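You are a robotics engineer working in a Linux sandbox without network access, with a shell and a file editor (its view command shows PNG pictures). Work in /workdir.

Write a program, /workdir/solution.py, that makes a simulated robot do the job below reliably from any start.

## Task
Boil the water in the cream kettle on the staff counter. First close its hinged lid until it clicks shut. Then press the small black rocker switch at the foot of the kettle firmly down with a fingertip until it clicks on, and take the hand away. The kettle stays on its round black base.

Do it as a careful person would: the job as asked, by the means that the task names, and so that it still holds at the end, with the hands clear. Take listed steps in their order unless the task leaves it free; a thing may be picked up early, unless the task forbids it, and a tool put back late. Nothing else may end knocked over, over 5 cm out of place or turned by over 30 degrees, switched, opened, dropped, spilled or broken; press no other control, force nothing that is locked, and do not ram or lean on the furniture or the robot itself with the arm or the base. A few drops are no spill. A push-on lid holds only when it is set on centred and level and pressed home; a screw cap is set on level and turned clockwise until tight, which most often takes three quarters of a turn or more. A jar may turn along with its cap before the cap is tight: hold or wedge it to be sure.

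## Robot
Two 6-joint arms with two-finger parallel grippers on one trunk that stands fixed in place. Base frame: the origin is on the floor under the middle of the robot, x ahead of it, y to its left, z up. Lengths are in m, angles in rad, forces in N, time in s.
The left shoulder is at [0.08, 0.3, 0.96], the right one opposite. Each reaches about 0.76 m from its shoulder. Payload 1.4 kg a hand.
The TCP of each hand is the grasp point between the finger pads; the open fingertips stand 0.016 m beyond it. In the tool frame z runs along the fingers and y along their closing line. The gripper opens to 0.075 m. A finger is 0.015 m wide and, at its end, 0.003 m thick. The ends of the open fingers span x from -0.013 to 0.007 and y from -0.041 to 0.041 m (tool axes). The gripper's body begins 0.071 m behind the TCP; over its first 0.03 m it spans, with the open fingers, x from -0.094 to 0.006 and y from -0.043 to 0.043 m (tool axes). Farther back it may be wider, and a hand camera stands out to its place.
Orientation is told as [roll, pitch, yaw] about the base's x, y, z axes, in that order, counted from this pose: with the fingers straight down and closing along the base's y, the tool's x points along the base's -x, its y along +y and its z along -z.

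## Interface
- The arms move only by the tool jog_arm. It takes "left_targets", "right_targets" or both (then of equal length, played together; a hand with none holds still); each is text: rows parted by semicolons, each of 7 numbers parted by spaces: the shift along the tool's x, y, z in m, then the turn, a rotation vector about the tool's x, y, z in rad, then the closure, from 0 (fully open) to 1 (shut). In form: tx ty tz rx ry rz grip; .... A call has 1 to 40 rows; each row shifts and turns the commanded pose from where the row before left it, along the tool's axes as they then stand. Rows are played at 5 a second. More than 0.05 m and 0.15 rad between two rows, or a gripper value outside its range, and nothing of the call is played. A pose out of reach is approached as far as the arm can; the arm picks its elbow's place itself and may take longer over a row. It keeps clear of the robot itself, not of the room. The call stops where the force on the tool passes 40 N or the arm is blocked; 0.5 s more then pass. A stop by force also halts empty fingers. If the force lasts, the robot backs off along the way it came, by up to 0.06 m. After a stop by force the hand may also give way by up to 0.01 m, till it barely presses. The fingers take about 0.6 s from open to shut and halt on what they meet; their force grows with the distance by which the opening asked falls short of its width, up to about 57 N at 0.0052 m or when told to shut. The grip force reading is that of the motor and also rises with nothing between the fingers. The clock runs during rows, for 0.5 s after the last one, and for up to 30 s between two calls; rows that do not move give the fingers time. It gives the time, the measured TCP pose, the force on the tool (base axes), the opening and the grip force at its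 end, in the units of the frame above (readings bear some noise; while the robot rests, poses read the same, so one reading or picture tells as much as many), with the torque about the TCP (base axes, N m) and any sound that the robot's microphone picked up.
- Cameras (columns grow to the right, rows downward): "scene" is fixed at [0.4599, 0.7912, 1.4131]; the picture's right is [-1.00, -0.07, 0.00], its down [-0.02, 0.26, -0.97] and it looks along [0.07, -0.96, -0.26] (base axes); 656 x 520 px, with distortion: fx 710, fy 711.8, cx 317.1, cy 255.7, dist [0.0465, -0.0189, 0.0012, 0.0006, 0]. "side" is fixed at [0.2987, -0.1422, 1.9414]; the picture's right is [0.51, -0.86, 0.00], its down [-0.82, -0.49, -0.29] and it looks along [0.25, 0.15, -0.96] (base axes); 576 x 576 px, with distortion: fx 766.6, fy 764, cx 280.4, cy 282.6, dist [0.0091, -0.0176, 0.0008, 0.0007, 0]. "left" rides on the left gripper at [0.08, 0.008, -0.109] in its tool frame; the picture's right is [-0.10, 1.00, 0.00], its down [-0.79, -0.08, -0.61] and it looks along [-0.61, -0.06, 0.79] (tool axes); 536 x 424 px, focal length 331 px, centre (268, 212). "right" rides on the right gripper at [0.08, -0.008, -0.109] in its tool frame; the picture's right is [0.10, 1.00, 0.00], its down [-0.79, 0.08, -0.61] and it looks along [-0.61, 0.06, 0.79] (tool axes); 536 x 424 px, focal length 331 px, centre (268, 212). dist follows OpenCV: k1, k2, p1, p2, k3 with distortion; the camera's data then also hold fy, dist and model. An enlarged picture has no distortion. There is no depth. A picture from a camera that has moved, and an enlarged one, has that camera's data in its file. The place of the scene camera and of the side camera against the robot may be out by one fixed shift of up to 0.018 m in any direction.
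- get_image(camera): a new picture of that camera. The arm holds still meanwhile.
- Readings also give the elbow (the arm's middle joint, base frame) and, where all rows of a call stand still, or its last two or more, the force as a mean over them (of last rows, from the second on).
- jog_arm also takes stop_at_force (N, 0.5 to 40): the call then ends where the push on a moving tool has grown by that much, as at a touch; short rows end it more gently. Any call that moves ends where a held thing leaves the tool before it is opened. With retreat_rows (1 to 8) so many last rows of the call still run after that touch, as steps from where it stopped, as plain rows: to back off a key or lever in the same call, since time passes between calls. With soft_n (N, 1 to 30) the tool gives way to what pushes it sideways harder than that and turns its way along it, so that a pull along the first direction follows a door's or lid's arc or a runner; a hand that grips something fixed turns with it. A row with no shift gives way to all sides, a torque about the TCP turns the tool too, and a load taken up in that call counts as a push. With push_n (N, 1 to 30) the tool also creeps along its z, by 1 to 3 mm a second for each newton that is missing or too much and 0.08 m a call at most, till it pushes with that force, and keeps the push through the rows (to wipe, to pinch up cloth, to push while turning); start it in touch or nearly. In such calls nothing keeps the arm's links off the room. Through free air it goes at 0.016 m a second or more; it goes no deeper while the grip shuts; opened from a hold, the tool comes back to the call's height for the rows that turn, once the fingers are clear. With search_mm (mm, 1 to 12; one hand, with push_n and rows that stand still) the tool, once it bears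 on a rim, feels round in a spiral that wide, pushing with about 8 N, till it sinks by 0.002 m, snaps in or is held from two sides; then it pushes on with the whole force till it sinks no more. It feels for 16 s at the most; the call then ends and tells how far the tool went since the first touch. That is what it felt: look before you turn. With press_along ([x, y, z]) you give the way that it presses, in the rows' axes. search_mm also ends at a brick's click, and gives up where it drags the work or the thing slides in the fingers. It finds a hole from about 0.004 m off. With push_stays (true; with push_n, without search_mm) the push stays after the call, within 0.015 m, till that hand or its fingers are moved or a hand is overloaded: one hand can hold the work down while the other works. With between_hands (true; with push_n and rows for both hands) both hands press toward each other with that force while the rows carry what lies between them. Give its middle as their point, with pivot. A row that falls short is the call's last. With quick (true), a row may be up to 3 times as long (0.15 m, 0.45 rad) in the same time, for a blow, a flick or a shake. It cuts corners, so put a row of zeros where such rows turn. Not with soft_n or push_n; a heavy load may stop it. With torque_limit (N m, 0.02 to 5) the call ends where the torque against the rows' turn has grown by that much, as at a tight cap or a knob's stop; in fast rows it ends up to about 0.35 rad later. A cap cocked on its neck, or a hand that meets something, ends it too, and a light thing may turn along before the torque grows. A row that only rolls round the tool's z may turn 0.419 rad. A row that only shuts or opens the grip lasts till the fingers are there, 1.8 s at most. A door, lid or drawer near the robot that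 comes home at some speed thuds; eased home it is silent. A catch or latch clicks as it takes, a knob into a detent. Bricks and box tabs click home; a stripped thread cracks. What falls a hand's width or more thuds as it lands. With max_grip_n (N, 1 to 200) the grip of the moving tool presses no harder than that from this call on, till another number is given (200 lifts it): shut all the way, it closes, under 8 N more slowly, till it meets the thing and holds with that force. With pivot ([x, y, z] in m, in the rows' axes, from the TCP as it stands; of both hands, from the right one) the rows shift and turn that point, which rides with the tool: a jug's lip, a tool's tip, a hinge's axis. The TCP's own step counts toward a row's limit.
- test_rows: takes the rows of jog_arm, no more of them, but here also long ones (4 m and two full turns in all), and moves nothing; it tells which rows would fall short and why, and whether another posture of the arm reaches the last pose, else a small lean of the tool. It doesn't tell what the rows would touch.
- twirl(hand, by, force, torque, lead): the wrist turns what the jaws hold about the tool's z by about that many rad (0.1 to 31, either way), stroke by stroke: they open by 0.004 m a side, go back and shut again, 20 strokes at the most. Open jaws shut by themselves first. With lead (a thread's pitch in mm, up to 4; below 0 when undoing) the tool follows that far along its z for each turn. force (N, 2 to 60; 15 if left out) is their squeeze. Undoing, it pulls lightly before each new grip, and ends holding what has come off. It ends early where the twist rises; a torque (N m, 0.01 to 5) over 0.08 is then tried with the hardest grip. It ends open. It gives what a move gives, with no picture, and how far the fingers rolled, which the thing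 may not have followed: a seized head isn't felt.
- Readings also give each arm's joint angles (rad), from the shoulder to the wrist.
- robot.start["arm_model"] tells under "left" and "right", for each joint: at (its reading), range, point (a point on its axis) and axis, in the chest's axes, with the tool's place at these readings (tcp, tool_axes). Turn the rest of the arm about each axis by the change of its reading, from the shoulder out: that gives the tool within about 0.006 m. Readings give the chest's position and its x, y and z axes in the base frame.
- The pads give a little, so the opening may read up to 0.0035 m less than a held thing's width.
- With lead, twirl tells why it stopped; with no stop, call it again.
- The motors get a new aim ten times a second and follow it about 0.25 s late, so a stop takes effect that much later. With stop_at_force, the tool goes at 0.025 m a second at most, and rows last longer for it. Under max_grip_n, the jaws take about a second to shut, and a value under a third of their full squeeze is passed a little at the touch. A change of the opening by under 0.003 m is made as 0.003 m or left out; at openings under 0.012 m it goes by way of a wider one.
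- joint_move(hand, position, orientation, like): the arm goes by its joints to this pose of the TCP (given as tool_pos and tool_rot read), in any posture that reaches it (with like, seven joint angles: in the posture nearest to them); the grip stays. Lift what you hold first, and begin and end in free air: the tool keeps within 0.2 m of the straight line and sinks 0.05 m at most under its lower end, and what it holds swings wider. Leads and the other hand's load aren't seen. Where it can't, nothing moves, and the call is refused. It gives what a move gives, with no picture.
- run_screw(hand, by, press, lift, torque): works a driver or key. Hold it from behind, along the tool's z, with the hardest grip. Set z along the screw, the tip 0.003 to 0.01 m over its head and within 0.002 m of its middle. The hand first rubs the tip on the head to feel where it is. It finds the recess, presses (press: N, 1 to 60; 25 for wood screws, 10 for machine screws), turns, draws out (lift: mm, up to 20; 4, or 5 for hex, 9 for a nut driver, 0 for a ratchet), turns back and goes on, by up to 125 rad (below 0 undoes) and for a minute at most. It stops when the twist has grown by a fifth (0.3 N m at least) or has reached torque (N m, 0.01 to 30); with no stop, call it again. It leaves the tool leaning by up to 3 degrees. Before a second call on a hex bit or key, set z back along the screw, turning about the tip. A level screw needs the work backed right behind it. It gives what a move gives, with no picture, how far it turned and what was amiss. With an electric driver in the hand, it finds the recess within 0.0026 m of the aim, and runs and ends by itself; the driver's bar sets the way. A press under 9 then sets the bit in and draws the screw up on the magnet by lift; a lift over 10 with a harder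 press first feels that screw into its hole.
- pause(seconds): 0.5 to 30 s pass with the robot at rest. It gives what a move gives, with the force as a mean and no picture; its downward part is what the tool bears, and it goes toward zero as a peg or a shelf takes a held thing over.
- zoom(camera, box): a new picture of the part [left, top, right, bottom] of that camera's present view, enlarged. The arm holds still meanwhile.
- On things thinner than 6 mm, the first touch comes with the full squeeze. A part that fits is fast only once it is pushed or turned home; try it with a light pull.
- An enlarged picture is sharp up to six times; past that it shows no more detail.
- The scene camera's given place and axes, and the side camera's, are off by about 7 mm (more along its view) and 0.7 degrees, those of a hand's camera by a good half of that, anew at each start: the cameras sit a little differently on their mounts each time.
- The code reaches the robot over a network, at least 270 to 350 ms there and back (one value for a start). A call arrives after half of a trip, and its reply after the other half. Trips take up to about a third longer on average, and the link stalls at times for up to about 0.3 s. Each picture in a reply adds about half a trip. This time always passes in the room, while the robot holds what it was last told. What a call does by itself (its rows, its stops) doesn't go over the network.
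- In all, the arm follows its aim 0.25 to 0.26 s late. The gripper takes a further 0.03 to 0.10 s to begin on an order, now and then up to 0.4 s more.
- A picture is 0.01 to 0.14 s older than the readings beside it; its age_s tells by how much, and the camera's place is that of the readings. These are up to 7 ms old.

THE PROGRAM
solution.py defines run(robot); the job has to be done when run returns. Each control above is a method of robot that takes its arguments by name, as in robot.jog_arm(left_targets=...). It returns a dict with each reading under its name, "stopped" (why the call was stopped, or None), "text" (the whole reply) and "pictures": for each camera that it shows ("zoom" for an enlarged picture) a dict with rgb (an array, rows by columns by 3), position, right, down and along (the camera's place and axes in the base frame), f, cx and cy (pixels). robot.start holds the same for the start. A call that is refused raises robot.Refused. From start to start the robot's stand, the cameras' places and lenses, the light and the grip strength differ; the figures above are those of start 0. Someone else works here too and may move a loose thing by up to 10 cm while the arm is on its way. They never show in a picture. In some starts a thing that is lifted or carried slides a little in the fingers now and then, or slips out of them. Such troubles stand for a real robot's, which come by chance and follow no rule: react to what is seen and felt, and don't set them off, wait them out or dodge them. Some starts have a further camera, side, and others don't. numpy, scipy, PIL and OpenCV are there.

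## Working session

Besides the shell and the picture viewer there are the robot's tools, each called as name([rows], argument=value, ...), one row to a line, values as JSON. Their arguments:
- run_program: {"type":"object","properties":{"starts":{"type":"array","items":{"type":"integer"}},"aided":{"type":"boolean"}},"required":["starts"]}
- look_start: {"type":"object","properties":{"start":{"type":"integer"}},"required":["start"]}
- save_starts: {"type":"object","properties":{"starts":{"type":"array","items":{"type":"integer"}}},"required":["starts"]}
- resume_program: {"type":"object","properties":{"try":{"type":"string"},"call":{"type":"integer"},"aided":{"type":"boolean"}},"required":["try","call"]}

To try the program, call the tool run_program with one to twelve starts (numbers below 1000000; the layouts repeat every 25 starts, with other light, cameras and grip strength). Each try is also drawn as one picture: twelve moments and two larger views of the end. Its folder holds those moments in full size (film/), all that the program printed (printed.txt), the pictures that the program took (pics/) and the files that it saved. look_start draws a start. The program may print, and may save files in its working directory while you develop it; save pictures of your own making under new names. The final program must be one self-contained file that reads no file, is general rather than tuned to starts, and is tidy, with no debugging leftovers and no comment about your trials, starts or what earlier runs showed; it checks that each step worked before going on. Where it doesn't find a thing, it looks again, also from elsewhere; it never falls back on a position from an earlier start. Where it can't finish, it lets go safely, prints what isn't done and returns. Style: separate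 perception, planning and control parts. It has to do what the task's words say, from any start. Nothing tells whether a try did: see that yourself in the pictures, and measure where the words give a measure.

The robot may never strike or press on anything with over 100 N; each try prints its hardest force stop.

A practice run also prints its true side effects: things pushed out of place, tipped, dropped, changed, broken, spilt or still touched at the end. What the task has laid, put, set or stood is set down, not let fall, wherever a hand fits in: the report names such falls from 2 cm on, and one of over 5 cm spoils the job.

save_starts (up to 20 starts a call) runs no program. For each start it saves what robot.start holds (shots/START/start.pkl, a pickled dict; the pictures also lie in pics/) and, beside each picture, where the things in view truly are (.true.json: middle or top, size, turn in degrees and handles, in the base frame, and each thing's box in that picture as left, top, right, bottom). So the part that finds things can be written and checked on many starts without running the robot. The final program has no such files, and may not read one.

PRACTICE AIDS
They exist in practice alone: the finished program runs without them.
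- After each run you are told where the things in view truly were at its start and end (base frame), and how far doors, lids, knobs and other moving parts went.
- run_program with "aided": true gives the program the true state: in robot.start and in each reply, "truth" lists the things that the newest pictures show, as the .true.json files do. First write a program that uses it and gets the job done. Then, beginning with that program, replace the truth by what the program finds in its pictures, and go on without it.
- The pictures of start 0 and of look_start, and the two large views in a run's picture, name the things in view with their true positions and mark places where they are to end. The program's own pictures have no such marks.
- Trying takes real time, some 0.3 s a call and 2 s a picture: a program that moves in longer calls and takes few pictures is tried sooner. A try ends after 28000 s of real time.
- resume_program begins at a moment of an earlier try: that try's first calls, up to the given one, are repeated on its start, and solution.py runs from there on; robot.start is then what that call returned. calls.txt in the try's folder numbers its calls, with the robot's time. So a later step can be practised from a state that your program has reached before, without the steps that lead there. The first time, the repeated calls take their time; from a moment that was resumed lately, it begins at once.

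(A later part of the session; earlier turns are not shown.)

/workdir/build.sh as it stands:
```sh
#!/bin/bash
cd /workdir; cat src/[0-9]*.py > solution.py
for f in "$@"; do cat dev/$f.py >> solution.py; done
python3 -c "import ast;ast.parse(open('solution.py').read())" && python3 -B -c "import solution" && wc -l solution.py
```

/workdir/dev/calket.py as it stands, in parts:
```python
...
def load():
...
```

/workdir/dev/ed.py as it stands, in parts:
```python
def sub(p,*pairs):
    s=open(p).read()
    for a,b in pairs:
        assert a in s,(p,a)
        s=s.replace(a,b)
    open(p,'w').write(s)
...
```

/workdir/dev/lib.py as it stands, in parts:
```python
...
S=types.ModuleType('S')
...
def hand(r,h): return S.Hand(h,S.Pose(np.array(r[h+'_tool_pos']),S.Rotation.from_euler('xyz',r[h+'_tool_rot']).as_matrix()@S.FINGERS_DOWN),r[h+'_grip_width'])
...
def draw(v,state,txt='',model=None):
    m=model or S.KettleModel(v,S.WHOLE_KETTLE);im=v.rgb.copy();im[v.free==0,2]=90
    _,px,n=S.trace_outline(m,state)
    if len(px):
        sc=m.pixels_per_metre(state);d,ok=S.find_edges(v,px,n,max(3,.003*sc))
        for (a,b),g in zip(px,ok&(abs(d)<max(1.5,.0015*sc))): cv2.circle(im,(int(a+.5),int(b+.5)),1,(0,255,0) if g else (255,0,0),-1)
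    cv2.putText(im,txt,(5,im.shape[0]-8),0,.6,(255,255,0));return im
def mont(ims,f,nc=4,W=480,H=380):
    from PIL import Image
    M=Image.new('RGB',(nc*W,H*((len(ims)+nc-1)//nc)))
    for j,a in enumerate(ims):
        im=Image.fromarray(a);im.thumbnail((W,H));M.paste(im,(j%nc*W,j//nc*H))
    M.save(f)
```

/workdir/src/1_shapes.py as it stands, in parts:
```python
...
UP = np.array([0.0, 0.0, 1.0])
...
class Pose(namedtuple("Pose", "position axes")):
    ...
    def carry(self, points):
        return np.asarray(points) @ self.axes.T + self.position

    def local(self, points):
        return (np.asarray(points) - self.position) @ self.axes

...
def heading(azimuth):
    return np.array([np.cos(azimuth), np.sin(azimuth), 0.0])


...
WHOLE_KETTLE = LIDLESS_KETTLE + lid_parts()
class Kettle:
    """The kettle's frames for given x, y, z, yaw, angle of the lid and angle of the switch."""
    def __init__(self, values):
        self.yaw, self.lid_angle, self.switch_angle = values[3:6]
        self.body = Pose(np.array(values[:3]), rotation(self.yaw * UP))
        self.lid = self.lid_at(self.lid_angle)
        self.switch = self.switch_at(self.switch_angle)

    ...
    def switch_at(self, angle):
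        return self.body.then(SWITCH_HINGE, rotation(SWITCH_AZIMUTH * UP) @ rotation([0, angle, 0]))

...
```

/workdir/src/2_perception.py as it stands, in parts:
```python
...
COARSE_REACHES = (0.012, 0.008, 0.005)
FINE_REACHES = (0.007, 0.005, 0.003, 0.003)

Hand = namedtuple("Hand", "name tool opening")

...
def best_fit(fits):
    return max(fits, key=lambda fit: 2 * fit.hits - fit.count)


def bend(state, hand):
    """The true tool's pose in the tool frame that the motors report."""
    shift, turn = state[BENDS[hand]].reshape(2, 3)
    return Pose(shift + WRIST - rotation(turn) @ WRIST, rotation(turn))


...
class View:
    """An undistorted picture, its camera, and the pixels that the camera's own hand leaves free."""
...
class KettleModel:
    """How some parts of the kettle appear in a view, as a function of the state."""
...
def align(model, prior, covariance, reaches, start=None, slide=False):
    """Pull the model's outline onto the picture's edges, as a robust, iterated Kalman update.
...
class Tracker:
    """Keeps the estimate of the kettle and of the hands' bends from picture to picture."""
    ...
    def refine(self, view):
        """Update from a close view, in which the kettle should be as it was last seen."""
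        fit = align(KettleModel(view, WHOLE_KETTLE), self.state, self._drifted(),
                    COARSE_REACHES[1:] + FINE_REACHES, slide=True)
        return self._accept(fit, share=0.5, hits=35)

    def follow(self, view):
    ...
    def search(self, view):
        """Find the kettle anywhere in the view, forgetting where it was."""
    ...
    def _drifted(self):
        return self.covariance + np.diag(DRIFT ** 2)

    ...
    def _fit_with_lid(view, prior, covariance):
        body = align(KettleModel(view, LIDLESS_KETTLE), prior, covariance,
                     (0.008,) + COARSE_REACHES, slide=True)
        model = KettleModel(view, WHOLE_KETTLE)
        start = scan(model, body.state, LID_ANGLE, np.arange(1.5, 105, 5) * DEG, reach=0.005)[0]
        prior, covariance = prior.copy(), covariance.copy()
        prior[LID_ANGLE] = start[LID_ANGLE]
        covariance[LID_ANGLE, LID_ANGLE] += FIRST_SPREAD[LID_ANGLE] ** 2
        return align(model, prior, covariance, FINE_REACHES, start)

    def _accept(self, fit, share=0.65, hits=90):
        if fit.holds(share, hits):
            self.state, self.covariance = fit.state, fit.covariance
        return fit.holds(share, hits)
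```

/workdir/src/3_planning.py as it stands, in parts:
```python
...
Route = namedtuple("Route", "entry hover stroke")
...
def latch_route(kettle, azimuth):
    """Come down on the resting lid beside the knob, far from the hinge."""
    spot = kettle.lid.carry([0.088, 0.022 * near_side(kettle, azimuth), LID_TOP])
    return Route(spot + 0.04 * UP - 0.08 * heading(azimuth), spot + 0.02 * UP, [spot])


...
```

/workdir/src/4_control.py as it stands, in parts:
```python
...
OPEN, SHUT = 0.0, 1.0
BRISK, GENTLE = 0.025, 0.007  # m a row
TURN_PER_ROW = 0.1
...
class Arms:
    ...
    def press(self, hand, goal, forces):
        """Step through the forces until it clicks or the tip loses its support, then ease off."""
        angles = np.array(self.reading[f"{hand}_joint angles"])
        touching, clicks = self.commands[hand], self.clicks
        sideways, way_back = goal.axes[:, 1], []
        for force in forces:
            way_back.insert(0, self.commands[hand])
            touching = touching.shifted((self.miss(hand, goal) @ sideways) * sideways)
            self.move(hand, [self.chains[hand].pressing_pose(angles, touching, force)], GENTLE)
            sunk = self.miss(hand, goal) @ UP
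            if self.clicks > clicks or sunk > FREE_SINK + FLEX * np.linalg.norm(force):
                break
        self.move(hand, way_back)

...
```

```bash
cd /workdir && python3 - <<'E'
import pickle
L=pickle.load(open('runs/012_start20/log.pkl','rb'))
print(type(L),len(L))
for e in L[-25:]:
    print(type(e), str(e)[:300].replace('\n',' '))
E
ls runs | tail -30
```

```text
<class 'list'> 175
<class 'tuple'> ('jog_arm', {'right_targets': '0.00382 0.00056 0.00464 0.00000 0.00000 0.00000 1.00000'}, {'stopped': None, 'text': "t: 131.1\nleft_tool_pos: [0.4404, 0.1167, 1.0984]\nleft_tool_rot: [-0.002, -0.667, -0.452]\nleft_force: [-3.7, 2.2, -3.3]\nleft_torque: [-0.05, -0.07, 0.0]\nleft_grip_width: 0.075\nle
<class 'tuple'> ('jog_arm', {'right_targets': '0.00357 0.00043 0.00486 0.00000 0.00000 0.00000 1.00000'}, {'stopped': None, 'text': "t: 132.2\nleft_tool_pos: [0.4404, 0.1167, 1.0984]\nleft_tool_rot: [-0.002, -0.667, -0.452]\nleft_force: [-3.0, 2.0, -3.8]\nleft_torque: [-0.02, 0.0, -0.04]\nleft_grip_width: 0.075\nle
<class 'tuple'> ('jog_arm', {'right_targets': '0.00508 -0.00028 0.00350 0.00000 0.00000 0.00000 1.00000'}, {'stopped': None, 'text': "t: 133.2\nleft_tool_pos: [0.4404, 0.1167, 1.0984]\nleft_tool_rot: [-0.002, -0.667, -0.452]\nleft_force: [-3.5, 1.0, -3.8]\nleft_torque: [-0.02, -0.04, 0.0]\nleft_grip_width: 0.075\nl
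<class 'tuple'> ('get_image', {'camera': 'left'}, {'stopped': None, 'text': 'taken', 'taken': '', 'truth': [{'name': 'kettle lid', 'centre': [0.691, -0.003, 1.075], 'handles': [[0.69, 0.013, 1.098]], 'moves': 'turns', 'axis': [1.0, 0.0, 0.0], 'pivot': [0.69, -0.062, 1.075], 'now': -0.0, 'shut_open': [0.0, 82.0]}, {
<class 'tuple'> ('fit', {'name': 'has_stayed', 'ok': True, 'state': array([ 6.96883157e-01, -7.52663663e-03,  8.68315489e-01,  1.56701164e+00,         1.21523820e-02, -1.35941898e-02, -4.51832952e-03, -1.12099767e-02,         4.09345677e-03,  2.54648617e-02,  4.36758981e-02,  1.51981833e-02,        -1.26513487e-03,
<class 'tuple'> ('jog_arm', {'right_targets': '0.00281 0.00066 0.00229 -0.00094 0.00654 -0.00003 1.00000; 0.00279 0.00066 0.00231 -0.00094 0.00654 -0.00003 1.00000'}, {'stopped': None, 'text': "t: 135.0\nleft_tool_pos: [0.4404, 0.1167, 1.0984]\nleft_tool_rot: [-0.002, -0.667, -0.452]\nleft_force: [-5.1, 0.4, -3.6]\
<class 'tuple'> ('jog_arm', {'right_targets': '0.00281 0.00013 0.00229 -0.00093 0.00655 -0.00002 1.00000; 0.00279 0.00012 0.00231 -0.00093 0.00655 -0.00002 1.00000'}, {'stopped': None, 'text': "t: 136.3\nleft_tool_pos: [0.4404, 0.1167, 1.0984]\nleft_tool_rot: [-0.002, -0.667, -0.452]\nleft_force: [-4.1, 1.6, -4.0]\
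<class 'tuple'> ('jog_arm', {'right_targets': '0.00280 0.00040 0.00229 -0.00092 0.00655 -0.00001 1.00000; 0.00279 0.00040 0.00230 -0.00092 0.00655 -0.00001 1.00000'}, {'stopped': None, 'text': "t: 137.5\nleft_tool_pos: [0.4404, 0.1167, 1.0984]\nleft_tool_rot: [-0.002, -0.667, -0.452]\nleft_force: [-3.4, 0.8, -2.9]\
<class 'tuple'> ('jog_arm', {'right_targets': '0.00280 -0.00008 0.00228 -0.00092 0.00655 -0.00001 1.00000; 0.00279 -0.00008 0.00230 -0.00092 0.00655 -0.00001 1.00000'}, {'stopped': None, 'text': "t: 138.8\nleft_tool_pos: [0.4404, 0.1167, 1.0984]\nleft_tool_rot: [-0.002, -0.667, -0.452]\nleft_force: [-4.3, 2.3, -3.6
<class 'tuple'> ('jog_arm', {'right_targets': '0.00581 -0.00012 0.00202 -0.00003 0.01782 0.00005 1.00000; 0.00577 -0.00012 0.00212 -0.00003 0.01782 0.00005 1.00000'}, {'stopped': 'stopped in row 2 (right hand): the force on the tool passed its limit at 40 N (the readings are from after the stop); the commanded pose
<class 'tuple'> ('jog_arm', {'right_targets': '-0.00222 0.00001 -0.00607 0.00000 0.00000 0.00000 1.00000; -0.00222 0.00001 -0.00607 0.00000 0.00000 0.00000 1.00000; -0.00222 0.00001 -0.00607 0.00000 0.00000 0.00000 1.00000; -0.00222 0.00001 -0.00607 0.00000 0.00000 0.00000 1.00000; -0.00222 0.00001 -0.00607 0.00000
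<class 'tuple'> ('jog_arm', {'right_targets': '-0.00222 0.00001 -0.00607 0.00000 0.00000 0.00000 1.00000; -0.00222 0.00001 -0.00607 0.00000 0.00000 0.00000 1.00000; -0.00222 0.00001 -0.00607 0.00000 0.00000 0.00000 1.00000; -0.00222 0.00001 -0.00607 0.00000 0.00000 0.00000 1.00000; -0.00222 0.00001 -0.00607 0.00000
<class 'tuple'> ('jog_arm', {'right_targets': '0.01355 0.00004 -0.01484 0.00000 0.00000 0.00000 1.00000; 0.01355 0.00004 -0.01484 0.00000 0.00000 0.00000 1.00000; 0.01355 0.00004 -0.01484 0.00000 0.00000 0.00000 1.00000; 0.01355 0.00004 -0.01484 0.00000 0.00000 0.00000 1.00000; 0.01355 0.00004 -0.01484 0.00000 0.00
<class 'tuple'> ('jog_arm', {'right_targets': '-0.00721 -0.00103 -0.02173 0.00110 0.01355 0.00084 0.00000; -0.00691 -0.00105 -0.02182 0.00110 0.01355 0.00084 0.00000; -0.00662 -0.00107 -0.02191 0.00110 0.01355 0.00084 0.00000; -0.00632 -0.00109 -0.02200 0.00110 0.01355 0.00084 0.00000; -0.00602 -0.00111 -0.02208 0.
<class 'tuple'> ('joint_move', {'hand': 'right', 'position': [0.43624231576310873, -0.12698365654567303, 1.0941266445524716], 'orientation': [2.7755575615628914e-17, -0.663225115757845, 0.43057894130965046], 'like': [0.433, 0.187, 0.0, 1.26, 1.042, 1.573, 0.002]}, {'stopped': None, 'text': 't: 148.4\nleft_tool_pos:
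<class 'tuple'> ('jog_arm', {'right_targets': '0.00000 0.00000 0.00000 0.00000 0.00000 0.00000 0.00000'}, {'stopped': None, 'text': "t: 149.4\nleft_tool_pos: [0.4401, 0.1163, 1.0984]\nleft_tool_rot: [-0.002, -0.669, -0.454]\nleft_force: [-0.9, 0.6, -0.3]\nleft_mean force: [-0.49, 0.09, -0.33]\nleft_torque: [0.0, -0
<class 'tuple'> ('get_image', {'camera': 'right'}, {'stopped': None, 'text': 'taken', 'taken': '', 'truth': [{'name': 'kettle lid', 'centre': [0.691, -0.003, 1.075], 'handles': [[0.69, 0.013, 1.098]], 'moves': 'turns', 'axis': [1.0, 0.0, 0.0], 'pivot': [0.69, -0.061, 1.075], 'now': -0.0, 'shut_open': [0.0, 82.0]}, 
<class 'tuple'> ('fit', {'name': 'follow', 'ok': True, 'state': array([ 6.96198779e-01, -7.54649333e-03,  8.68152525e-01,  1.56869066e+00,        -3.34112190e-03, -2.97959819e-02, -4.48582699e-03, -1.14171198e-02,         3.63587497e-03,  2.31749778e-02,  4.91761029e-02,  1.67069745e-02,        -8.13249384e-04, -3.
<class 'tuple'> ('zoom', {'camera': 'right', 'box': [145, 65, 359, 317]}, {'stopped': None, 'text': '1.68 times; it has an f, cx and cy of its own', '1.68 times; it has an f, cx and cy of its own': '', 'truth': [{'name': 'kettle lid', 'centre': [0.691, -0.003, 1.075], 'handles': [[0.69, 0.013, 1.098]], 'moves': 'tu
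<class 'tuple'> ('fit', {'name': 'follow', 'ok': True, 'state': array([ 6.96330812e-01, -7.53295990e-03,  8.68100299e-01,  1.57028767e+00,         2.79808033e-03, -2.87089876e-02, -4.48502224e-03, -1.14156279e-02,         3.18525623e-03,  2.34904727e-02,  5.01402751e-02,  1.76121859e-02,        -7.68648936e-04, -3.
<class 'tuple'> ('jog_arm', {'left_targets': '0.00329 -0.00114 0.00233 0.00167 -0.00000 0.00214 0.00000'}, {'stopped': None, 'text': "t: 151.8\nleft_tool_pos: [0.4393, 0.1163, 1.0914]\nleft_tool_rot: [-0.002, -0.656, -0.454]\nleft_force: [4.7, -1.7, 2.7]\nleft_torque: [0.02, 0.06, 0.0]\nleft_grip_width: 0.075\nleft
<class 'tuple'> ('get_image', {'camera': 'left'}, {'stopped': None, 'text': 'taken', 'taken': '', 'truth': [{'name': 'kettle lid', 'centre': [0.691, -0.003, 1.075], 'handles': [[0.69, 0.013, 1.098]], 'moves': 'turns', 'axis': [1.0, 0.0, 0.0], 'pivot': [0.69, -0.061, 1.075], 'now': -0.0, 'shut_open': [0.0, 82.0]}, {
<class 'tuple'> ('fit', {'name': 'follow', 'ok': True, 'state': array([ 6.96538624e-01, -7.65833997e-03,  8.68036151e-01,  1.56982482e+00,         1.26095771e-02, -2.92704616e-02, -4.50636738e-03, -1.14248304e-02,         3.28793268e-03,  2.37016622e-02,  5.01089591e-02,  1.78951448e-02,        -8.05561305e-04, -3.
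<class 'tuple'> ('zoom', {'camera': 'left', 'box': [173, 16, 375, 283]}, {'stopped': None, 'text': '1.59 times; it has an f, cx and cy of its own', '1.59 times; it has an f, cx and cy of its own': '', 'truth': [{'name': 'kettle lid', 'centre': [0.691, -0.003, 1.075], 'handles': [[0.69, 0.013, 1.098]], 'moves': 'tur
<class 'tuple'> ('fit', {'name': 'follow', 'ok': True, 'state': array([ 6.95797497e-01, -7.45336985e-03,  8.68015159e-01,  1.57084242e+00,         8.24509195e-03,  2.47467862e-01, -4.21908150e-03, -1.13932842e-02,         3.22356916e-03,  2.34640288e-02,  4.98394683e-02,  1.75931227e-02,        -1.45001296e-03, -3.
006_start1
006_start2
006_start3
006_start4
006_start5
006_start6
007_start1
007_start3
008_start0
008_start1
008_start2
009_start10
009_start3
009_start4
009_start5
009_start6
009_start7
009_start8
009_start9
010_start11
010_start12
010_start13
010_start14
011_start15
011_start16
011_start17
012_start18
012_start19
012_start20
012_start21
```

```bash
cd /workdir && python3 - <<'E'
import pickle
L=pickle.load(open('runs/012_start20/log.pkl','rb'))
for e in L[-25:-13]:
    if e[0]=='jog_arm':
        r=e[2]
        print(r['t'],r['right_tool_pos'],r['right_tool_rot'],r['right_force'],r['right_torque'],r['right_joint angles'],r.get('heard'),r['stopped'])
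        if r['stopped']: print(r['text']); print(e[1])
        t=r.get('truth')
        print('   ',[(x['name'],x.get('centre'),x.get('now')) for x in t or []])
E
cat runs/012_start20/printed.txt
```

```text
131.1 [0.5869, -0.052, 0.9394] [0.0, -0.732, 0.436] [2.9, 0.5, 1.7] [-0.02, 0.06, 0.03] [0.442, 0.763, 0.0, 1.063, 0.586, 1.574, 0.003] None None
    [('kettle lid', [0.691, -0.003, 1.075], -0.0), ('kettle switch', [0.593, -0.056, 0.898], 0.0), ('kettle', [0.69, -0.031, 0.974], None), ('kettle base', [0.69, 0.0, 0.871], None), ('mug', [0.72, -0.35, 0.907], None), ('microwave power dial', [0.74, 0.377, 1.054], 180.0), ('microwave timer dial', [0.74, 0.377, 0.957], 0.0)]
132.2 [0.5887, -0.0502, 0.939] [0.0, -0.742, 0.438] [1.6, 0.5, 3.4] [-0.02, 0.09, 0.05] [0.442, 0.763, 0.0, 1.068, 0.569, 1.574, 0.003] None None
    [('kettle lid', [0.691, -0.003, 1.075], -0.0), ('kettle switch', [0.593, -0.056, 0.898], 0.0), ('kettle', [0.69, -0.031, 0.974], None), ('kettle base', [0.69, 0.0, 0.871], None), ('mug', [0.72, -0.35, 0.907], None), ('microwave power dial', [0.74, 0.377, 1.054], 180.0), ('microwave timer dial', [0.74, 0.377, 0.957], 0.0)]
133.2 [0.5873, -0.052, 0.9288] [0.0, -0.734, 0.436] [4.6, 3.6, 3.2] [-0.03, 0.1, 0.02] [0.44, 0.764, 0.0, 1.103, 0.541, 1.574, 0.003] None None
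    [('kettle lid', [0.691, -0.003, 1.075], -0.0), ('kettle switch', [0.593, -0.056, 0.898], 0.3), ('kettle', [0.69, -0.031, 0.974], None), ('kettle base', [0.69, 0.0, 0.871], None), ('mug', [0.72, -0.35, 0.907], None), ('microwave power dial', [0.74, 0.377, 1.054], 180.0), ('microwave timer dial', [0.74, 0.377, 0.957], 0.0)]
135.0 [0.5869, -0.051, 0.9282] [-0.002, -0.736, 0.438] [3.7, 2.8, 4.4] [-0.04, 0.07, 0.0] [0.442, 0.761, 0.0, 1.112, 0.531, 1.574, 0.003] None None
    [('kettle lid', [0.691, -0.003, 1.075], -0.0), ('kettle switch', [0.593, -0.056, 0.898], 0.5), ('kettle', [0.69, -0.031, 0.974], None), ('kettle base', [0.69, 0.0, 0.871], None), ('mug', [0.72, -0.35, 0.907], None), ('microwave power dial', [0.74, 0.377, 1.054], 180.0), ('microwave timer dial', [0.74, 0.377, 0.957], 0.0)]
136.3 [0.5872, -0.0515, 0.9275] [0.0, -0.737, 0.436] [1.7, 0.1, 4.9] [-0.07, 0.05, -0.02] [0.442, 0.761, 0.0, 1.114, 0.529, 1.574, 0.003] None None
    [('kettle lid', [0.691, -0.003, 1.075], -0.0), ('kettle switch', [0.593, -0.055, 0.898], 0.6), ('kettle', [0.69, -0.031, 0.974], None), ('kettle base', [0.69, 0.0, 0.871], None), ('mug', [0.72, -0.35, 0.907], None), ('microwave power dial', [0.74, 0.377, 1.054], 180.0), ('microwave timer dial', [0.74, 0.377, 0.957], 0.0)]
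137.5 [0.5867, -0.0507, 0.9264] [0.0, -0.737, 0.438] [-6.2, -4.5, 3.8] [-0.01, -0.01, 0.03] [0.443, 0.761, 0.0, 1.117, 0.527, 1.574, 0.003] None None
    [('kettle lid', [0.691, -0.003, 1.075], -0.0), ('kettle switch', [0.594, -0.055, 0.897], 0.8), ('kettle', [0.69, -0.031, 0.974], None), ('kettle base', [0.69, 0.0, 0.871], None), ('mug', [0.72, -0.35, 0.907], None), ('microwave power dial', [0.74, 0.377, 1.054], 180.0), ('microwave timer dial', [0.74, 0.377, 0.957], 0.0)]
138.8 [0.5868, -0.0512, 0.9238] [0.0, -0.737, 0.438] [0.2, 0.3, 4.7] [-0.09, 0.14, -0.03] [0.442, 0.763, 0.0, 1.126, 0.517, 1.573, 0.003] None None
    [('kettle lid', [0.691, -0.003, 1.075], -0.0), ('kettle switch', [0.594, -0.055, 0.895], 4.9), ('kettle', [0.69, -0.031, 0.974], None), ('kettle base', [0.69, 0.0, 0.871], None), ('mug', [0.72, -0.35, 0.907], None), ('microwave power dial', [0.74, 0.377, 1.054], 180.0), ('microwave timer dial', [0.74, 0.377, 0.957], 0.0)]
139.9 [0.5878, -0.0505, 0.9192] [0.002, -0.731, 0.436] [2.1, 1.4, -1.1] [0.0, 0.01, -0.02] [0.442, 0.775, 0.0, 1.119, 0.517, 1.573, 0.003] click stopped in row 2 (right hand): the force on the tool passed its limit at 40 N (the readings are from after the stop); the commanded pose is now the measured one
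t: 139.9
left_tool_pos: [0.4402, 0.1164, 1.0984]
left_tool_rot: [-0.002, -0.669, -0.454]
left_force: [-0.3, 0.2, -0.3]
left_torque: [0.0, -0.03, 0.02]
left_grip_width: 0.075
left_finger_force: 0.0
left_joint angles: [0.449, 0.208, 0.0, 1.211, 1.052, 1.567, -0.003]
left_elbow: [0.1269, 0.2679, 1.2179]
right_tool_pos: [0.5878, -0.0505, 0.9192]
right_tool_rot: [0.002, -0.731, 0.436]
right_force: [2.1, 1.4, -1.1]
right_torque: [0.0, 0.01, -0.02]
right_grip_width: 0.0
right_finger_force: 0.1
right_joint angles: [0.442, 0.775, 0.0, 1.119, 0.517, 1.573, 0.003]
right_elbow: [0.2449, -0.2119, 1.149]
right joints allow a turn about the tool's z of: [2.094, -2.094]
chest position: [-0.0, 0.0002, 0.9598]
chest axes: [[1.0, 0.0, 0.0], [0.0, 1.0, 0.0], [0.0, 0.0, 1.0]]
heard: click
stops so far: 1, the hardest at 40 N
stopped in row 2 (right hand): the force on the tool passed its limit at 40 N (the readings are from after the stop); the commanded pose is now the measured one
{'right_targets': '0.00581 -0.00012 0.00202 -0.00003 0.01782 0.00005 1.00000; 0.00577 -0.00012 0.00212 -0.00003 0.01782 0.00005 1.00000'}
    [('kettle lid', [0.691, -0.003, 1.075], -0.0), ('kettle switch', [0.595, -0.055, 0.889], 14.0), ('kettle', [0.69, -0.031, 0.974], None), ('kettle base', [0.69, 0.0, 0.871], None), ('mug', [0.72, -0.35, 0.907], None), ('microwave power dial', [0.74, 0.377, 1.054], 180.0), ('microwave timer dial', [0.74, 0.377, 0.957], 0.0)]
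141.8 [0.5772, -0.0554, 0.9402] [0.002, -0.717, 0.437] [6.3, 3.0, -0.4] [0.05, -0.05, 0.02] [0.442, 0.726, 0.0, 1.115, 0.583, 1.573, 0.005] None None
    [('kettle lid', [0.691, -0.003, 1.075], -0.0), ('kettle switch', [0.595, -0.055, 0.889], 14.0), ('kettle', [0.69, -0.031, 0.974], None), ('kettle base', [0.69, 0.0, 0.871], None), ('mug', [0.72, -0.35, 0.907], None), ('microwave power dial', [0.74, 0.377, 1.054], 180.0), ('microwave timer dial', [0.74, 0.377, 0.957], 0.0)]
143.6 [0.5636, -0.0623, 0.966] [0.002, -0.702, 0.434] [-5.3, -2.4, -3.3] [0.03, -0.06, -0.04] [0.442, 0.667, 0.0, 1.101, 0.67, 1.573, 0.005] None None
    [('kettle lid', [0.691, -0.003, 1.075], -0.0), ('kettle switch', [0.595, -0.055, 0.889], 14.0), ('kettle', [0.69, -0.031, 0.974], None), ('kettle base', [0.69, 0.0, 0.871], None), ('mug', [0.72, -0.35, 0.907], None), ('microwave power dial', [0.74, 0.377, 1.054], 180.0), ('microwave timer dial', [0.74, 0.377, 0.957], 0.0)]
While trying to swing the lid down, the kettle didn't show where it had been; looking again.
While trying to press the lid shut, the kettle didn't show where it had been; looking again.
While trying to press the lid shut, the kettle didn't show where it had been; looking again.
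While trying to switch the kettle on, the kettle didn't show where it had been; looking again.
While trying to switch the kettle on, the right arm stopped: stopped in row 2 (right hand): the force on the tool passed its limit at 40 N (the readings are from after the stop); the commanded pose is now the measured one; looking again.
Done: the lid is latched, the kettle is switched on and the hands are clear.

INJ [0.005 0.011 0.   ] 0 | swing r10 MOVED | swing r15 
INJ [0.057 0.04  0.   ] -3 | latch l5 MOVED FAIL-follow | latch l15 FAIL-refine | latch l15 [ 25.4  19.  224.2] 6.0N c1 [ 26.1  19.9 219.5] 
INJ [0.035 0.061 0.   ] 1 | switch r40 MOVED | switch r48 sw[111.    0.7  40.1] t 151.8
```

View /workdir/runs/012_start20/film/10_139s.png

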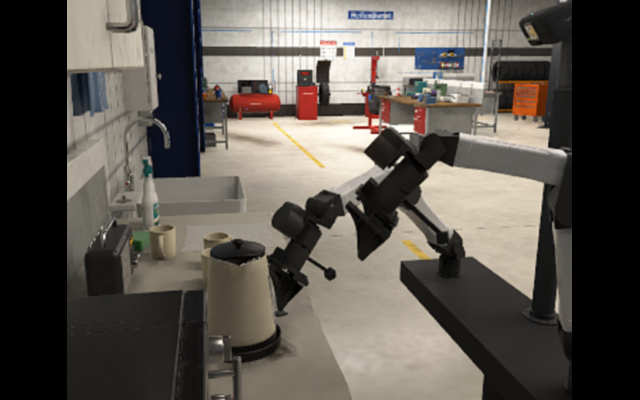

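```bash
cd /workdir && python3 - <<'E'
import glob,re
from collections import defaultdict
D=defaultdict(list)
for f in sorted(glob.glob('runs/0*_start*/trace.txt')):
    if int(f[5:8])<8: continue
    act=None;n=0
    for l in open(f):
        m=re.match(r'(\w+)_route \(.(\w)',l)
        if m: act=m.group(1)+'-'+m.group(2);n=0
        m=re.search(r'refine \w+ f\d+ (\w+) (\d+)/(\d+) s([\d.inf]+)',l)
        if m:
            D[act,n].append((round(int(m.group(2))/max(1,int(m.group(3))),2),int(m.group(2)),float(m.group(4)),f[5:17]));n+=1
for k in sorted(D):
    v=sorted(D[k]);print(k,len(v),v[:4],'minhits',min(x[1] for x in v),'maxs',max(x[2] for x in v))
E
cat dev/lib.py dev/t7.py
```

```text
('latch-l', 0) 15 [(0.45, 48, 1.4, '012_start20/'), (0.55, 74, 1.5, '011_start15/'), (0.61, 60, 1.3, '012_start20/'), (0.61, 76, 1.1, '011_start16/')] minhits 48 maxs 1.6
('latch-l', 1) 14 [(0.65, 120, 0.7, '009_start7/t'), (0.81, 138, 1.1, '010_start11/'), (0.87, 152, 0.4, '011_start17/'), (0.88, 152, 1.1, '011_start16/')] minhits 120 maxs 1.2
('latch-l', 2) 10 [(0.87, 197, 0.9, '011_start15/'), (0.9, 238, 0.5, '011_start16/'), (0.9, 264, 0.2, '010_start13/'), (0.91, 237, 0.3, '009_start9/t')] minhits 197 maxs 0.9
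('latch-r', 0) 9 [(0.09, 11, 0.5, '010_start12/'), (0.21, 17, 1.2, '010_start13/'), (0.24, 20, 1.0, '010_start14/'), (0.25, 22, 0.5, '010_start11/')] minhits 11 maxs 1.2
('latch-r', 1) 5 [(0.77, 96, 0.9, '009_start6/t'), (0.83, 106, 0.8, '009_start8/t'), (0.9, 122, 0.5, '009_start3/t'), (0.93, 113, 0.8, '010_start14/')] minhits 96 maxs 1.0
('latch-r', 2) 5 [(0.91, 267, 0.1, '010_start12/'), (0.93, 267, 0.1, '010_start14/'), (0.93, 281, 0.1, '009_start3/t'), (0.94, 260, 0.1, '009_start8/t')] minhits 260 maxs 0.1
('swing-r', 0) 23 [(0.38, 33, 2.8, '010_start14/'), (0.39, 35, 3.2, '010_start12/'), (0.39, 36, 2.8, '010_start13/'), (0.4, 35, 3.4, '010_start11/')] minhits 33 maxs 3.4
('swing-r', 1) 19 [(0.65, 80, 1.7, '010_start13/'), (0.77, 91, 1.5, '011_start15/'), (0.77, 100, 0.6, '009_start6/t'), (0.79, 94, 0.3, '010_start12/')] minhits 80 maxs 1.7
('switch-r', 0) 23 [(0.38, 117, 2.0, '010_start11/'), (0.4, 124, 2.1, '010_start12/'), (0.4, 125, 2.2, '010_start14/'), (0.41, 129, 2.0, '010_start13/')] minhits 117 maxs 2.2
('switch-r', 1) 19 [(0.89, 336, 0.4, '009_start6/t'), (0.9, 291, 2.7, '011_start15/'), (0.9, 327, 0.4, '010_start11/'), (0.91, 306, 0.4, '009_start7/t')] minhits 291 maxs 2.7
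('switch-r', 2) 15 [(0.77, 240, 0.2, '010_start13/'), (0.77, 248, 0.1, '011_start16/'), (0.78, 252, 0.5, '011_start15/'), (0.81, 239, 0.2, '009_start7/t')] minhits 236 maxs 0.5
import sys,pickle,glob,time,json,types
import numpy as np, cv2
np.set_printoptions(precision=3,suppress=True,linewidth=200)
S=types.ModuleType('S')
exec(compile(''.join(open(f).read() for f in sorted(glob.glob('/workdir/src/[0-9]*.py'))),'S','exec'),S.__dict__)
def truth(r):
    t=r.get('truth') or []
    if isinstance(t,dict): t=t['things']
    return {x['name']:x for x in t}
def hand(r,h): return S.Hand(h,S.Pose(np.array(r[h+'_tool_pos']),S.Rotation.from_euler('xyz',r[h+'_tool_rot']).as_matrix()@S.FINGERS_DOWN),r[h+'_grip_width'])
_a=S.Tracker._accept
def acc(self,fit,*a,**k):
    self.last=fit;return _a(self,fit,*a,**k)
S.Tracker._accept=acc
def fmt(f):
    s=f.state;return '%3d/%3d %.2f'%(f.hits,f.count,f.hits/max(1,f.count))+' %s %s R%s%s L%s%s'%(s[:3],np.degrees(s[3:6]).round(1),(s[6:9]*1e3).round(),np.degrees(s[9:12]).round(1),(s[12:15]*1e3).round(),np.degrees(s[15:]).round(1))
def draw(v,state,txt='',model=None):
    m=model or S.KettleModel(v,S.WHOLE_KETTLE);im=v.rgb.copy();im[v.free==0,2]=90
    _,px,n=S.trace_outline(m,state)
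    if len(px):
        sc=m.pixels_per_metre(state);d,ok=S.find_edges(v,px,n,max(3,.003*sc))
        for (a,b),g in zip(px,ok&(abs(d)<max(1.5,.0015*sc))): cv2.circle(im,(int(a+.5),int(b+.5)),1,(0,255,0) if g else (255,0,0),-1)
    cv2.putText(im,txt,(5,im.shape[0]-8),0,.6,(255,255,0));return im
def mont(ims,f,nc=4,W=480,H=380):
    from PIL import Image
    M=Image.new('RGB',(nc*W,H*((len(ims)+nc-1)//nc)))
    for j,a in enumerate(ims):
        im=Image.fromarray(a);im.thumbnail((W,H));M.paste(im,(j%nc*W,j//nc*H))
    M.save(f)
from lib import *
import collections,copy
rng=np.random.default_rng(0);C=collections.Counter();A=[0];al=S.align
def a2(*a,**k): A[0]=al(*a,**k);return A[0]
S.align=a2
for f in sorted(glob.glob('/workdir/runs/009*/log.pkl')):
    L=pickle.load(open(f,'rb'));seq=[]
    for n,k,r in L:
        if 't' in r: st=r
        if n in('get_image','zoom'): cam=k['camera'];pic=r['pictures'][cam if n=='get_image' else 'zoom']
        if n=='fit': seq.append((k['name'],S.View(pic,hand(st,cam),k['mounts'][cam]),k['state']))
    T=S.Tracker()
    for i,(n,v,s) in enumerate(seq):
        if n=='refine' and seq[i-1][0]=='refine' and seq[i-1][1].hand.name!=v.hand.name:
            print(T.has_stayed(v),(A[0].state-T.state)[:4]*[1e3,1e3,1e3,57],A[0][3:],end=' ')
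            for k in range(20):
                U=copy.deepcopy(T);m=rng.uniform(.01,.1 if k%2 else .03);U.state[:3]+=m*S.heading(rng.uniform(0,6.28))
                if U.has_stayed(v): print('MISSED %.0f'%(m*1e3),A[0][3:],end=' ')
            print();continue
        getattr(T,n)(v)
```

```bash
cd /workdir/dev && cat > t8.py <<'E'
from lib import *
ims=[]
for f in ['012_start20','011_start15','011_start16']:
    L=pickle.load(open('/workdir/runs/%s/log.pkl'%f,'rb'))
    for n,k,r in L:
        if 't' in r: st=r
        if n in('get_image','zoom'): cam=k['camera'];pic=r['pictures'][cam if n=='get_image' else 'zoom']
        if n=='fit' and k['name']=='refine' and cam=='left':
            v=S.View(pic,hand(st,cam),k['mounts'][cam]);ims.append(draw(v,k['state'],f+' '+str(k['ok'])))
mont(ims[:6],'/workdir/pics/t8.png',3,536,424)
E
python3 -B t8.py
```

```text
(no output)
```

View /workdir/pics/t8.png

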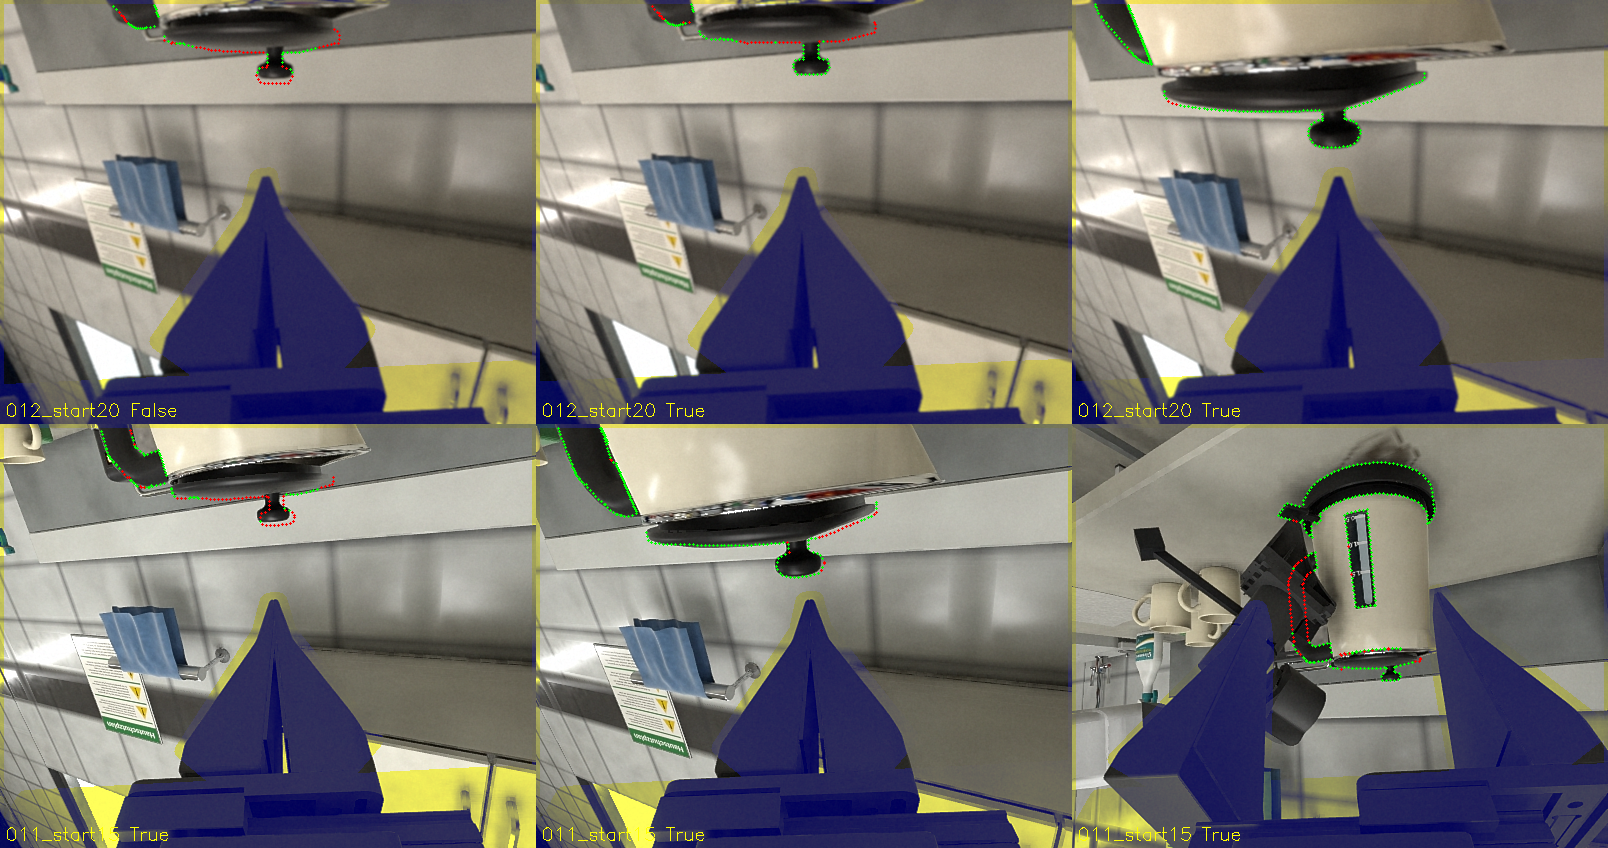

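```bash
cd /workdir/dev && cat > t9.py <<'E'
from lib import *
import copy
from multiprocessing import Pool
def work(f):
    L=pickle.load(open(f,'rb'));seq=[];out=[]
    for n,k,r in L:
        if 't' in r: st=r
        if n in('get_image','zoom'): cam=k['camera'];pic=r['pictures'][cam if n=='get_image' else 'zoom']
        if n=='fit': seq.append((k['name'],S.View(pic,hand(st,cam),k['mounts'][cam]) if cam in S.HANDS else S.View(pic),k['state'],k['ok']))
    T=S.Tracker()
    for i,(n,v,s,ok) in enumerate(seq):
        if n=='has_stayed': continue
        if n=='refine' and v.hand.opening<.02:
            m=S.KettleModel(v,S.WHOLE_KETTLE);C=T._drifted()
            fs=[S.align(m,T.state,C,S.COARSE_REACHES[1:]+S.FINE_REACHES,slide=True),S.align(m,T.state,C,S.FINE_REACHES),S.align(m,T.state,C,(.004,.003,.002,.003),slide=True)]
            fs2=[]
            for dz in (-.006,-.003,0,.003,.006):
                st=T.state.copy();st[2]+=dz
                fs2.append(S.align(m,T.state,C,(.003,.003,.003),st))
            fs.append(S.best_fit(fs2))
            tip=lambda x:S.Kettle(x).body.local(v.hand.tool.carry(S.bend(x,v.hand.name).carry(S.FINGERTIP)))*1e3
            b=S.best_fit(fs)
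            if fs[0].hits<.8*fs[0].count: out.append('%s %s %s | %s d %s prior-d %s'%(f[14:25],v.hand.name,tip(b.state).round(),' '.join('%.2f'%(x.hits/max(1,x.count)) for x in fs),(tip(fs[0].state)-tip(b.state)).round(1),(tip(T.state)-tip(b.state)).round(1)))
            T._accept(b,.5,35);continue
        if not getattr(T,n)(v) and n=='follow': T.search(v)
    return out
for o in Pool(4).map(work,sorted(glob.glob('/workdir/runs/009*/log.pkl')+glob.glob('/workdir/runs/01*/log.pkl'))):
    for l in o: print(l)
E
OMP_NUM_THREADS=1 python3 -B t9.py
```

```text
009_start10 right [-145.  123.  290.] | 0.74 0.76 0.76 0.77 d [ 0.1 -0.1  0. ] prior-d [ 2.6 -2.5  3.3]
009_start10 left [ 52. 101. 275.] | 0.74 0.25 0.74 0.43 d [0. 0. 0.] prior-d [ 4.2 -2.2 -5. ]
009_start6/ right [-103.   30.  298.] | 0.77 0.77 0.78 0.75 d [ 0. -0. -0.] prior-d [ 2.3  0.7 -0.1]
009_start6/ right [ -9. 101. 268.] | 0.67 0.67 0.68 0.68 d [ 0.2 -0.5 -0.3] prior-d [ 0.3 -2.4  0.9]
009_start6/ right [ 28.  25. 251.] | 0.77 0.77 0.77 0.77 d [ 0.1 -0.1 -0. ] prior-d [-3.1 -0.7  1.2]
009_start7/ left [ 53. 103. 263.] | 0.73 0.73 0.74 0.74 d [-0. -0.  0.] prior-d [ 0.6 -0.5  2.1]
009_start7/ left [ 23.  23. 252.] | 0.64 0.64 0.75 0.75 d [-0.4 -0.4  0.1] prior-d [-1.1  0.3 -0.2]
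009_start8/ right [-12.  96. 267.] | 0.71 0.71 0.71 0.76 d [ 0.1 -0.2 -0.3] prior-d [-1.5 -1.2  1. ]
009_start9/ left [ 52. 102. 265.] | 0.74 0.74 0.73 0.74 d [-0. -0. -0.] prior-d [ 0.8 -1.1  0.6]
010_start11 right [-60. 108. 273.] | 0.61 0.61 0.61 0.63 d [ 0.  0. -0.] prior-d [-3.1 -2.9 -0.3]
010_start11 left [ 59. 103. 261.] | 0.73 0.41 0.74 0.71 d [-0. -0.  0.] prior-d [ 0.3 -0.7  7.7]
010_start12 right [-98.  31. 300.] | 0.79 0.79 0.81 0.79 d [-0.  0.  0.] prior-d [ 0.   0.3 -0.2]
010_start12 right [-59. 109. 267.] | 0.59 0.59 0.59 0.62 d [-0.   0.1  0. ] prior-d [-1.2 -1.1  0.6]
010_start13 right [-68. 104. 267.] | 0.59 0.59 0.59 0.61 d [ 0.2 -0.2  0. ] prior-d [ 2.1 -1.4  1.6]
010_start13 left [ 55. 102. 267.] | 0.62 0.62 0.62 0.63 d [ 0.  -0.   0.1] prior-d [ 1.6 -1.  -1.1]
010_start14 right [-58. 112. 268.] | 0.65 0.65 0.65 0.70 d [ 0.2 -0.2  0. ] prior-d [-1.4 -2.2  1.6]
010_start14 right [-13. 102. 265.] | 0.77 0.76 0.77 0.77 d [-0.1  0.2 -0. ] prior-d [ 0.8 -1.6  2.4]
011_start15 right [-143.  140.  293.] | 0.77 0.21 0.76 0.22 d [0. 0. 0.] prior-d [-8.7 27.1 17.6]
011_start15 right [-103.   38.  295.] | 0.74 0.74 0.73 0.77 d [ 0.1 -0.1 -0.2] prior-d [2.6 4.6 1.5]
011_start15 left [ 61. 112. 267.] | 0.60 0.56 0.78 0.59 d [-0.4 -0.3 -0.6] prior-d [-0.4 -0.1 -6. ]
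011_start16 left [ 64. 106. 270.] | 0.75 0.75 0.75 0.76 d [-0.  -0.  -0.1] prior-d [ 0.7 -1.1 -2.5]
011_start17 left [ 55. 101. 264.] | 0.74 0.76 0.76 0.73 d [-0.1 -0.  -0. ] prior-d [ 3.8 -1.7  0.4]
012_start18 left [ 61.  99. 267.] | 0.65 0.64 0.64 0.66 d [-0.1 -0.2  0.1] prior-d [-1.1 -0.   2. ]
012_start20 left [ 58. 101. 273.] | 0.45 0.37 0.67 0.46 d [-0.5 -0.6 -0.3] prior-d [ 2.9 -2.1 -5.2]
012_start20 left [ 58. 101. 276.] | 0.60 0.44 0.59 0.58 d [0. 0. 0.] prior-d [ 1.5 -0.9 -2.9]
```

```bash
cd /workdir && cat dev/ed.py && python3 -B - <<'E'
import sys;sys.path.insert(0,'dev')
from ed import *
sub('src/2_perception.py',
('''        fit = align(KettleModel(view, WHOLE_KETTLE), self.state, self._drifted(),
                    COARSE_REACHES[1:] + FINE_REACHES, slide=True)
        return self._accept(fit, share=0.5, hits=35)
''','''        model = KettleModel(view, WHOLE_KETTLE)
        fit = best_fit(align(model, self.state, self._drifted(), reaches, slide=True)
                       for reaches in (COARSE_REACHES[1:] + FINE_REACHES, TIGHT_REACHES))
        return self._accept(fit, share=0.5, hits=35)
'''),
('''FINE_REACHES = (0.007, 0.005, 0.003, 0.003)
''','''FINE_REACHES = (0.007, 0.005, 0.003, 0.003)
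TIGHT_REACHES = (0.004, 0.003, 0.002, 0.003)
'''))
sub('src/3_planning.py',('Route(spot + 0.04 * UP - 0.08 * heading(azimuth), spot + 0.02 * UP','Route(spot + 0.03 * UP - 0.08 * heading(azimuth), spot + 0.02 * UP'))
sub('src/4_control.py',('BRISK, GENTLE = 0.025, 0.007  # m a row','BRISK, GENTLE, CREEPING = 0.025, 0.007, 0.003  # m a row'),
('touching, force)], GENTLE)','touching, force)], CREEPING)'))
sub('src/1_shapes.py',('''        self.yaw, self.lid_angle, self.switch_angle = values[3:6]
''','''        self.yaw, self.lid_angle, switch_angle = values[3:6]
'''),('self.switch_at(self.switch_angle)','self.switch_at(switch_angle)'))
E
./build.sh hooks; awk 'length>100' src/*.py
```

```text
def sub(p,*pairs):
    s=open(p).read()
    for a,b in pairs:
        assert a in s,(p,a)
        s=s.replace(a,b)
    open(p,'w').write(s)
def between(p,a,b,new):
    s=open(p).read();i=s.index(a);j=s.index(b,i);open(p,'w').write(s[:i]+new+s[j:])
980 solution.py
DRIFT = np.r_[0.002, 0.002, 0.0005, 0.7 * DEG, 3 * DEG, 6 * DEG, ([0.002] * 3 + [0.8 * DEG] * 3) * 2]
    """An estimate, its distance from the prior, and how many of the outline's samples met an edge."""
        cv2.fillConvexPoly(shades, np.rint(corners[starts] * 16).astype(np.int32), part.shade, shift=4)
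        fit = align(KettleModel(view, LIDLESS_KETTLE), self.state, self.covariance + np.diag(SHOVE ** 2),
        return fit.holds(share=0.5, hits=60) and np.linalg.norm([x, y, BASE_RADIUS * yaw]) < MOST_SHIFT
        self.tool = chest.then(model["tcp"], rotation(rotation_vector(np.transpose(model["tool_axes"]))))
    """The hand, azimuth and dip that reach the whole route, with the wrist as straight as can be."""
        chest = Pose(np.array(robot.start["chest position"]), np.transpose(robot.start["chest axes"]))
        axes = Rotation.from_euler("xyz", self.reading[f"{name}_tool_rot"]).as_matrix() @ FINGERS_DOWN
                raise Setback(f"the {hand} arm stopped: {self.reading['stopped'] or 'out of reach'}")
        return pointing(point, approach.azimuth, approach.dip, self.tracker.fingertip(approach.hand))
        stayed = all(self.tracker.has_stayed(self.view(other)) for other in self.watchers if other != hand)
                self.arms.press(hand, stroke[-1], action.forces(self.confirm_kettle(hand, closely=False)))
```

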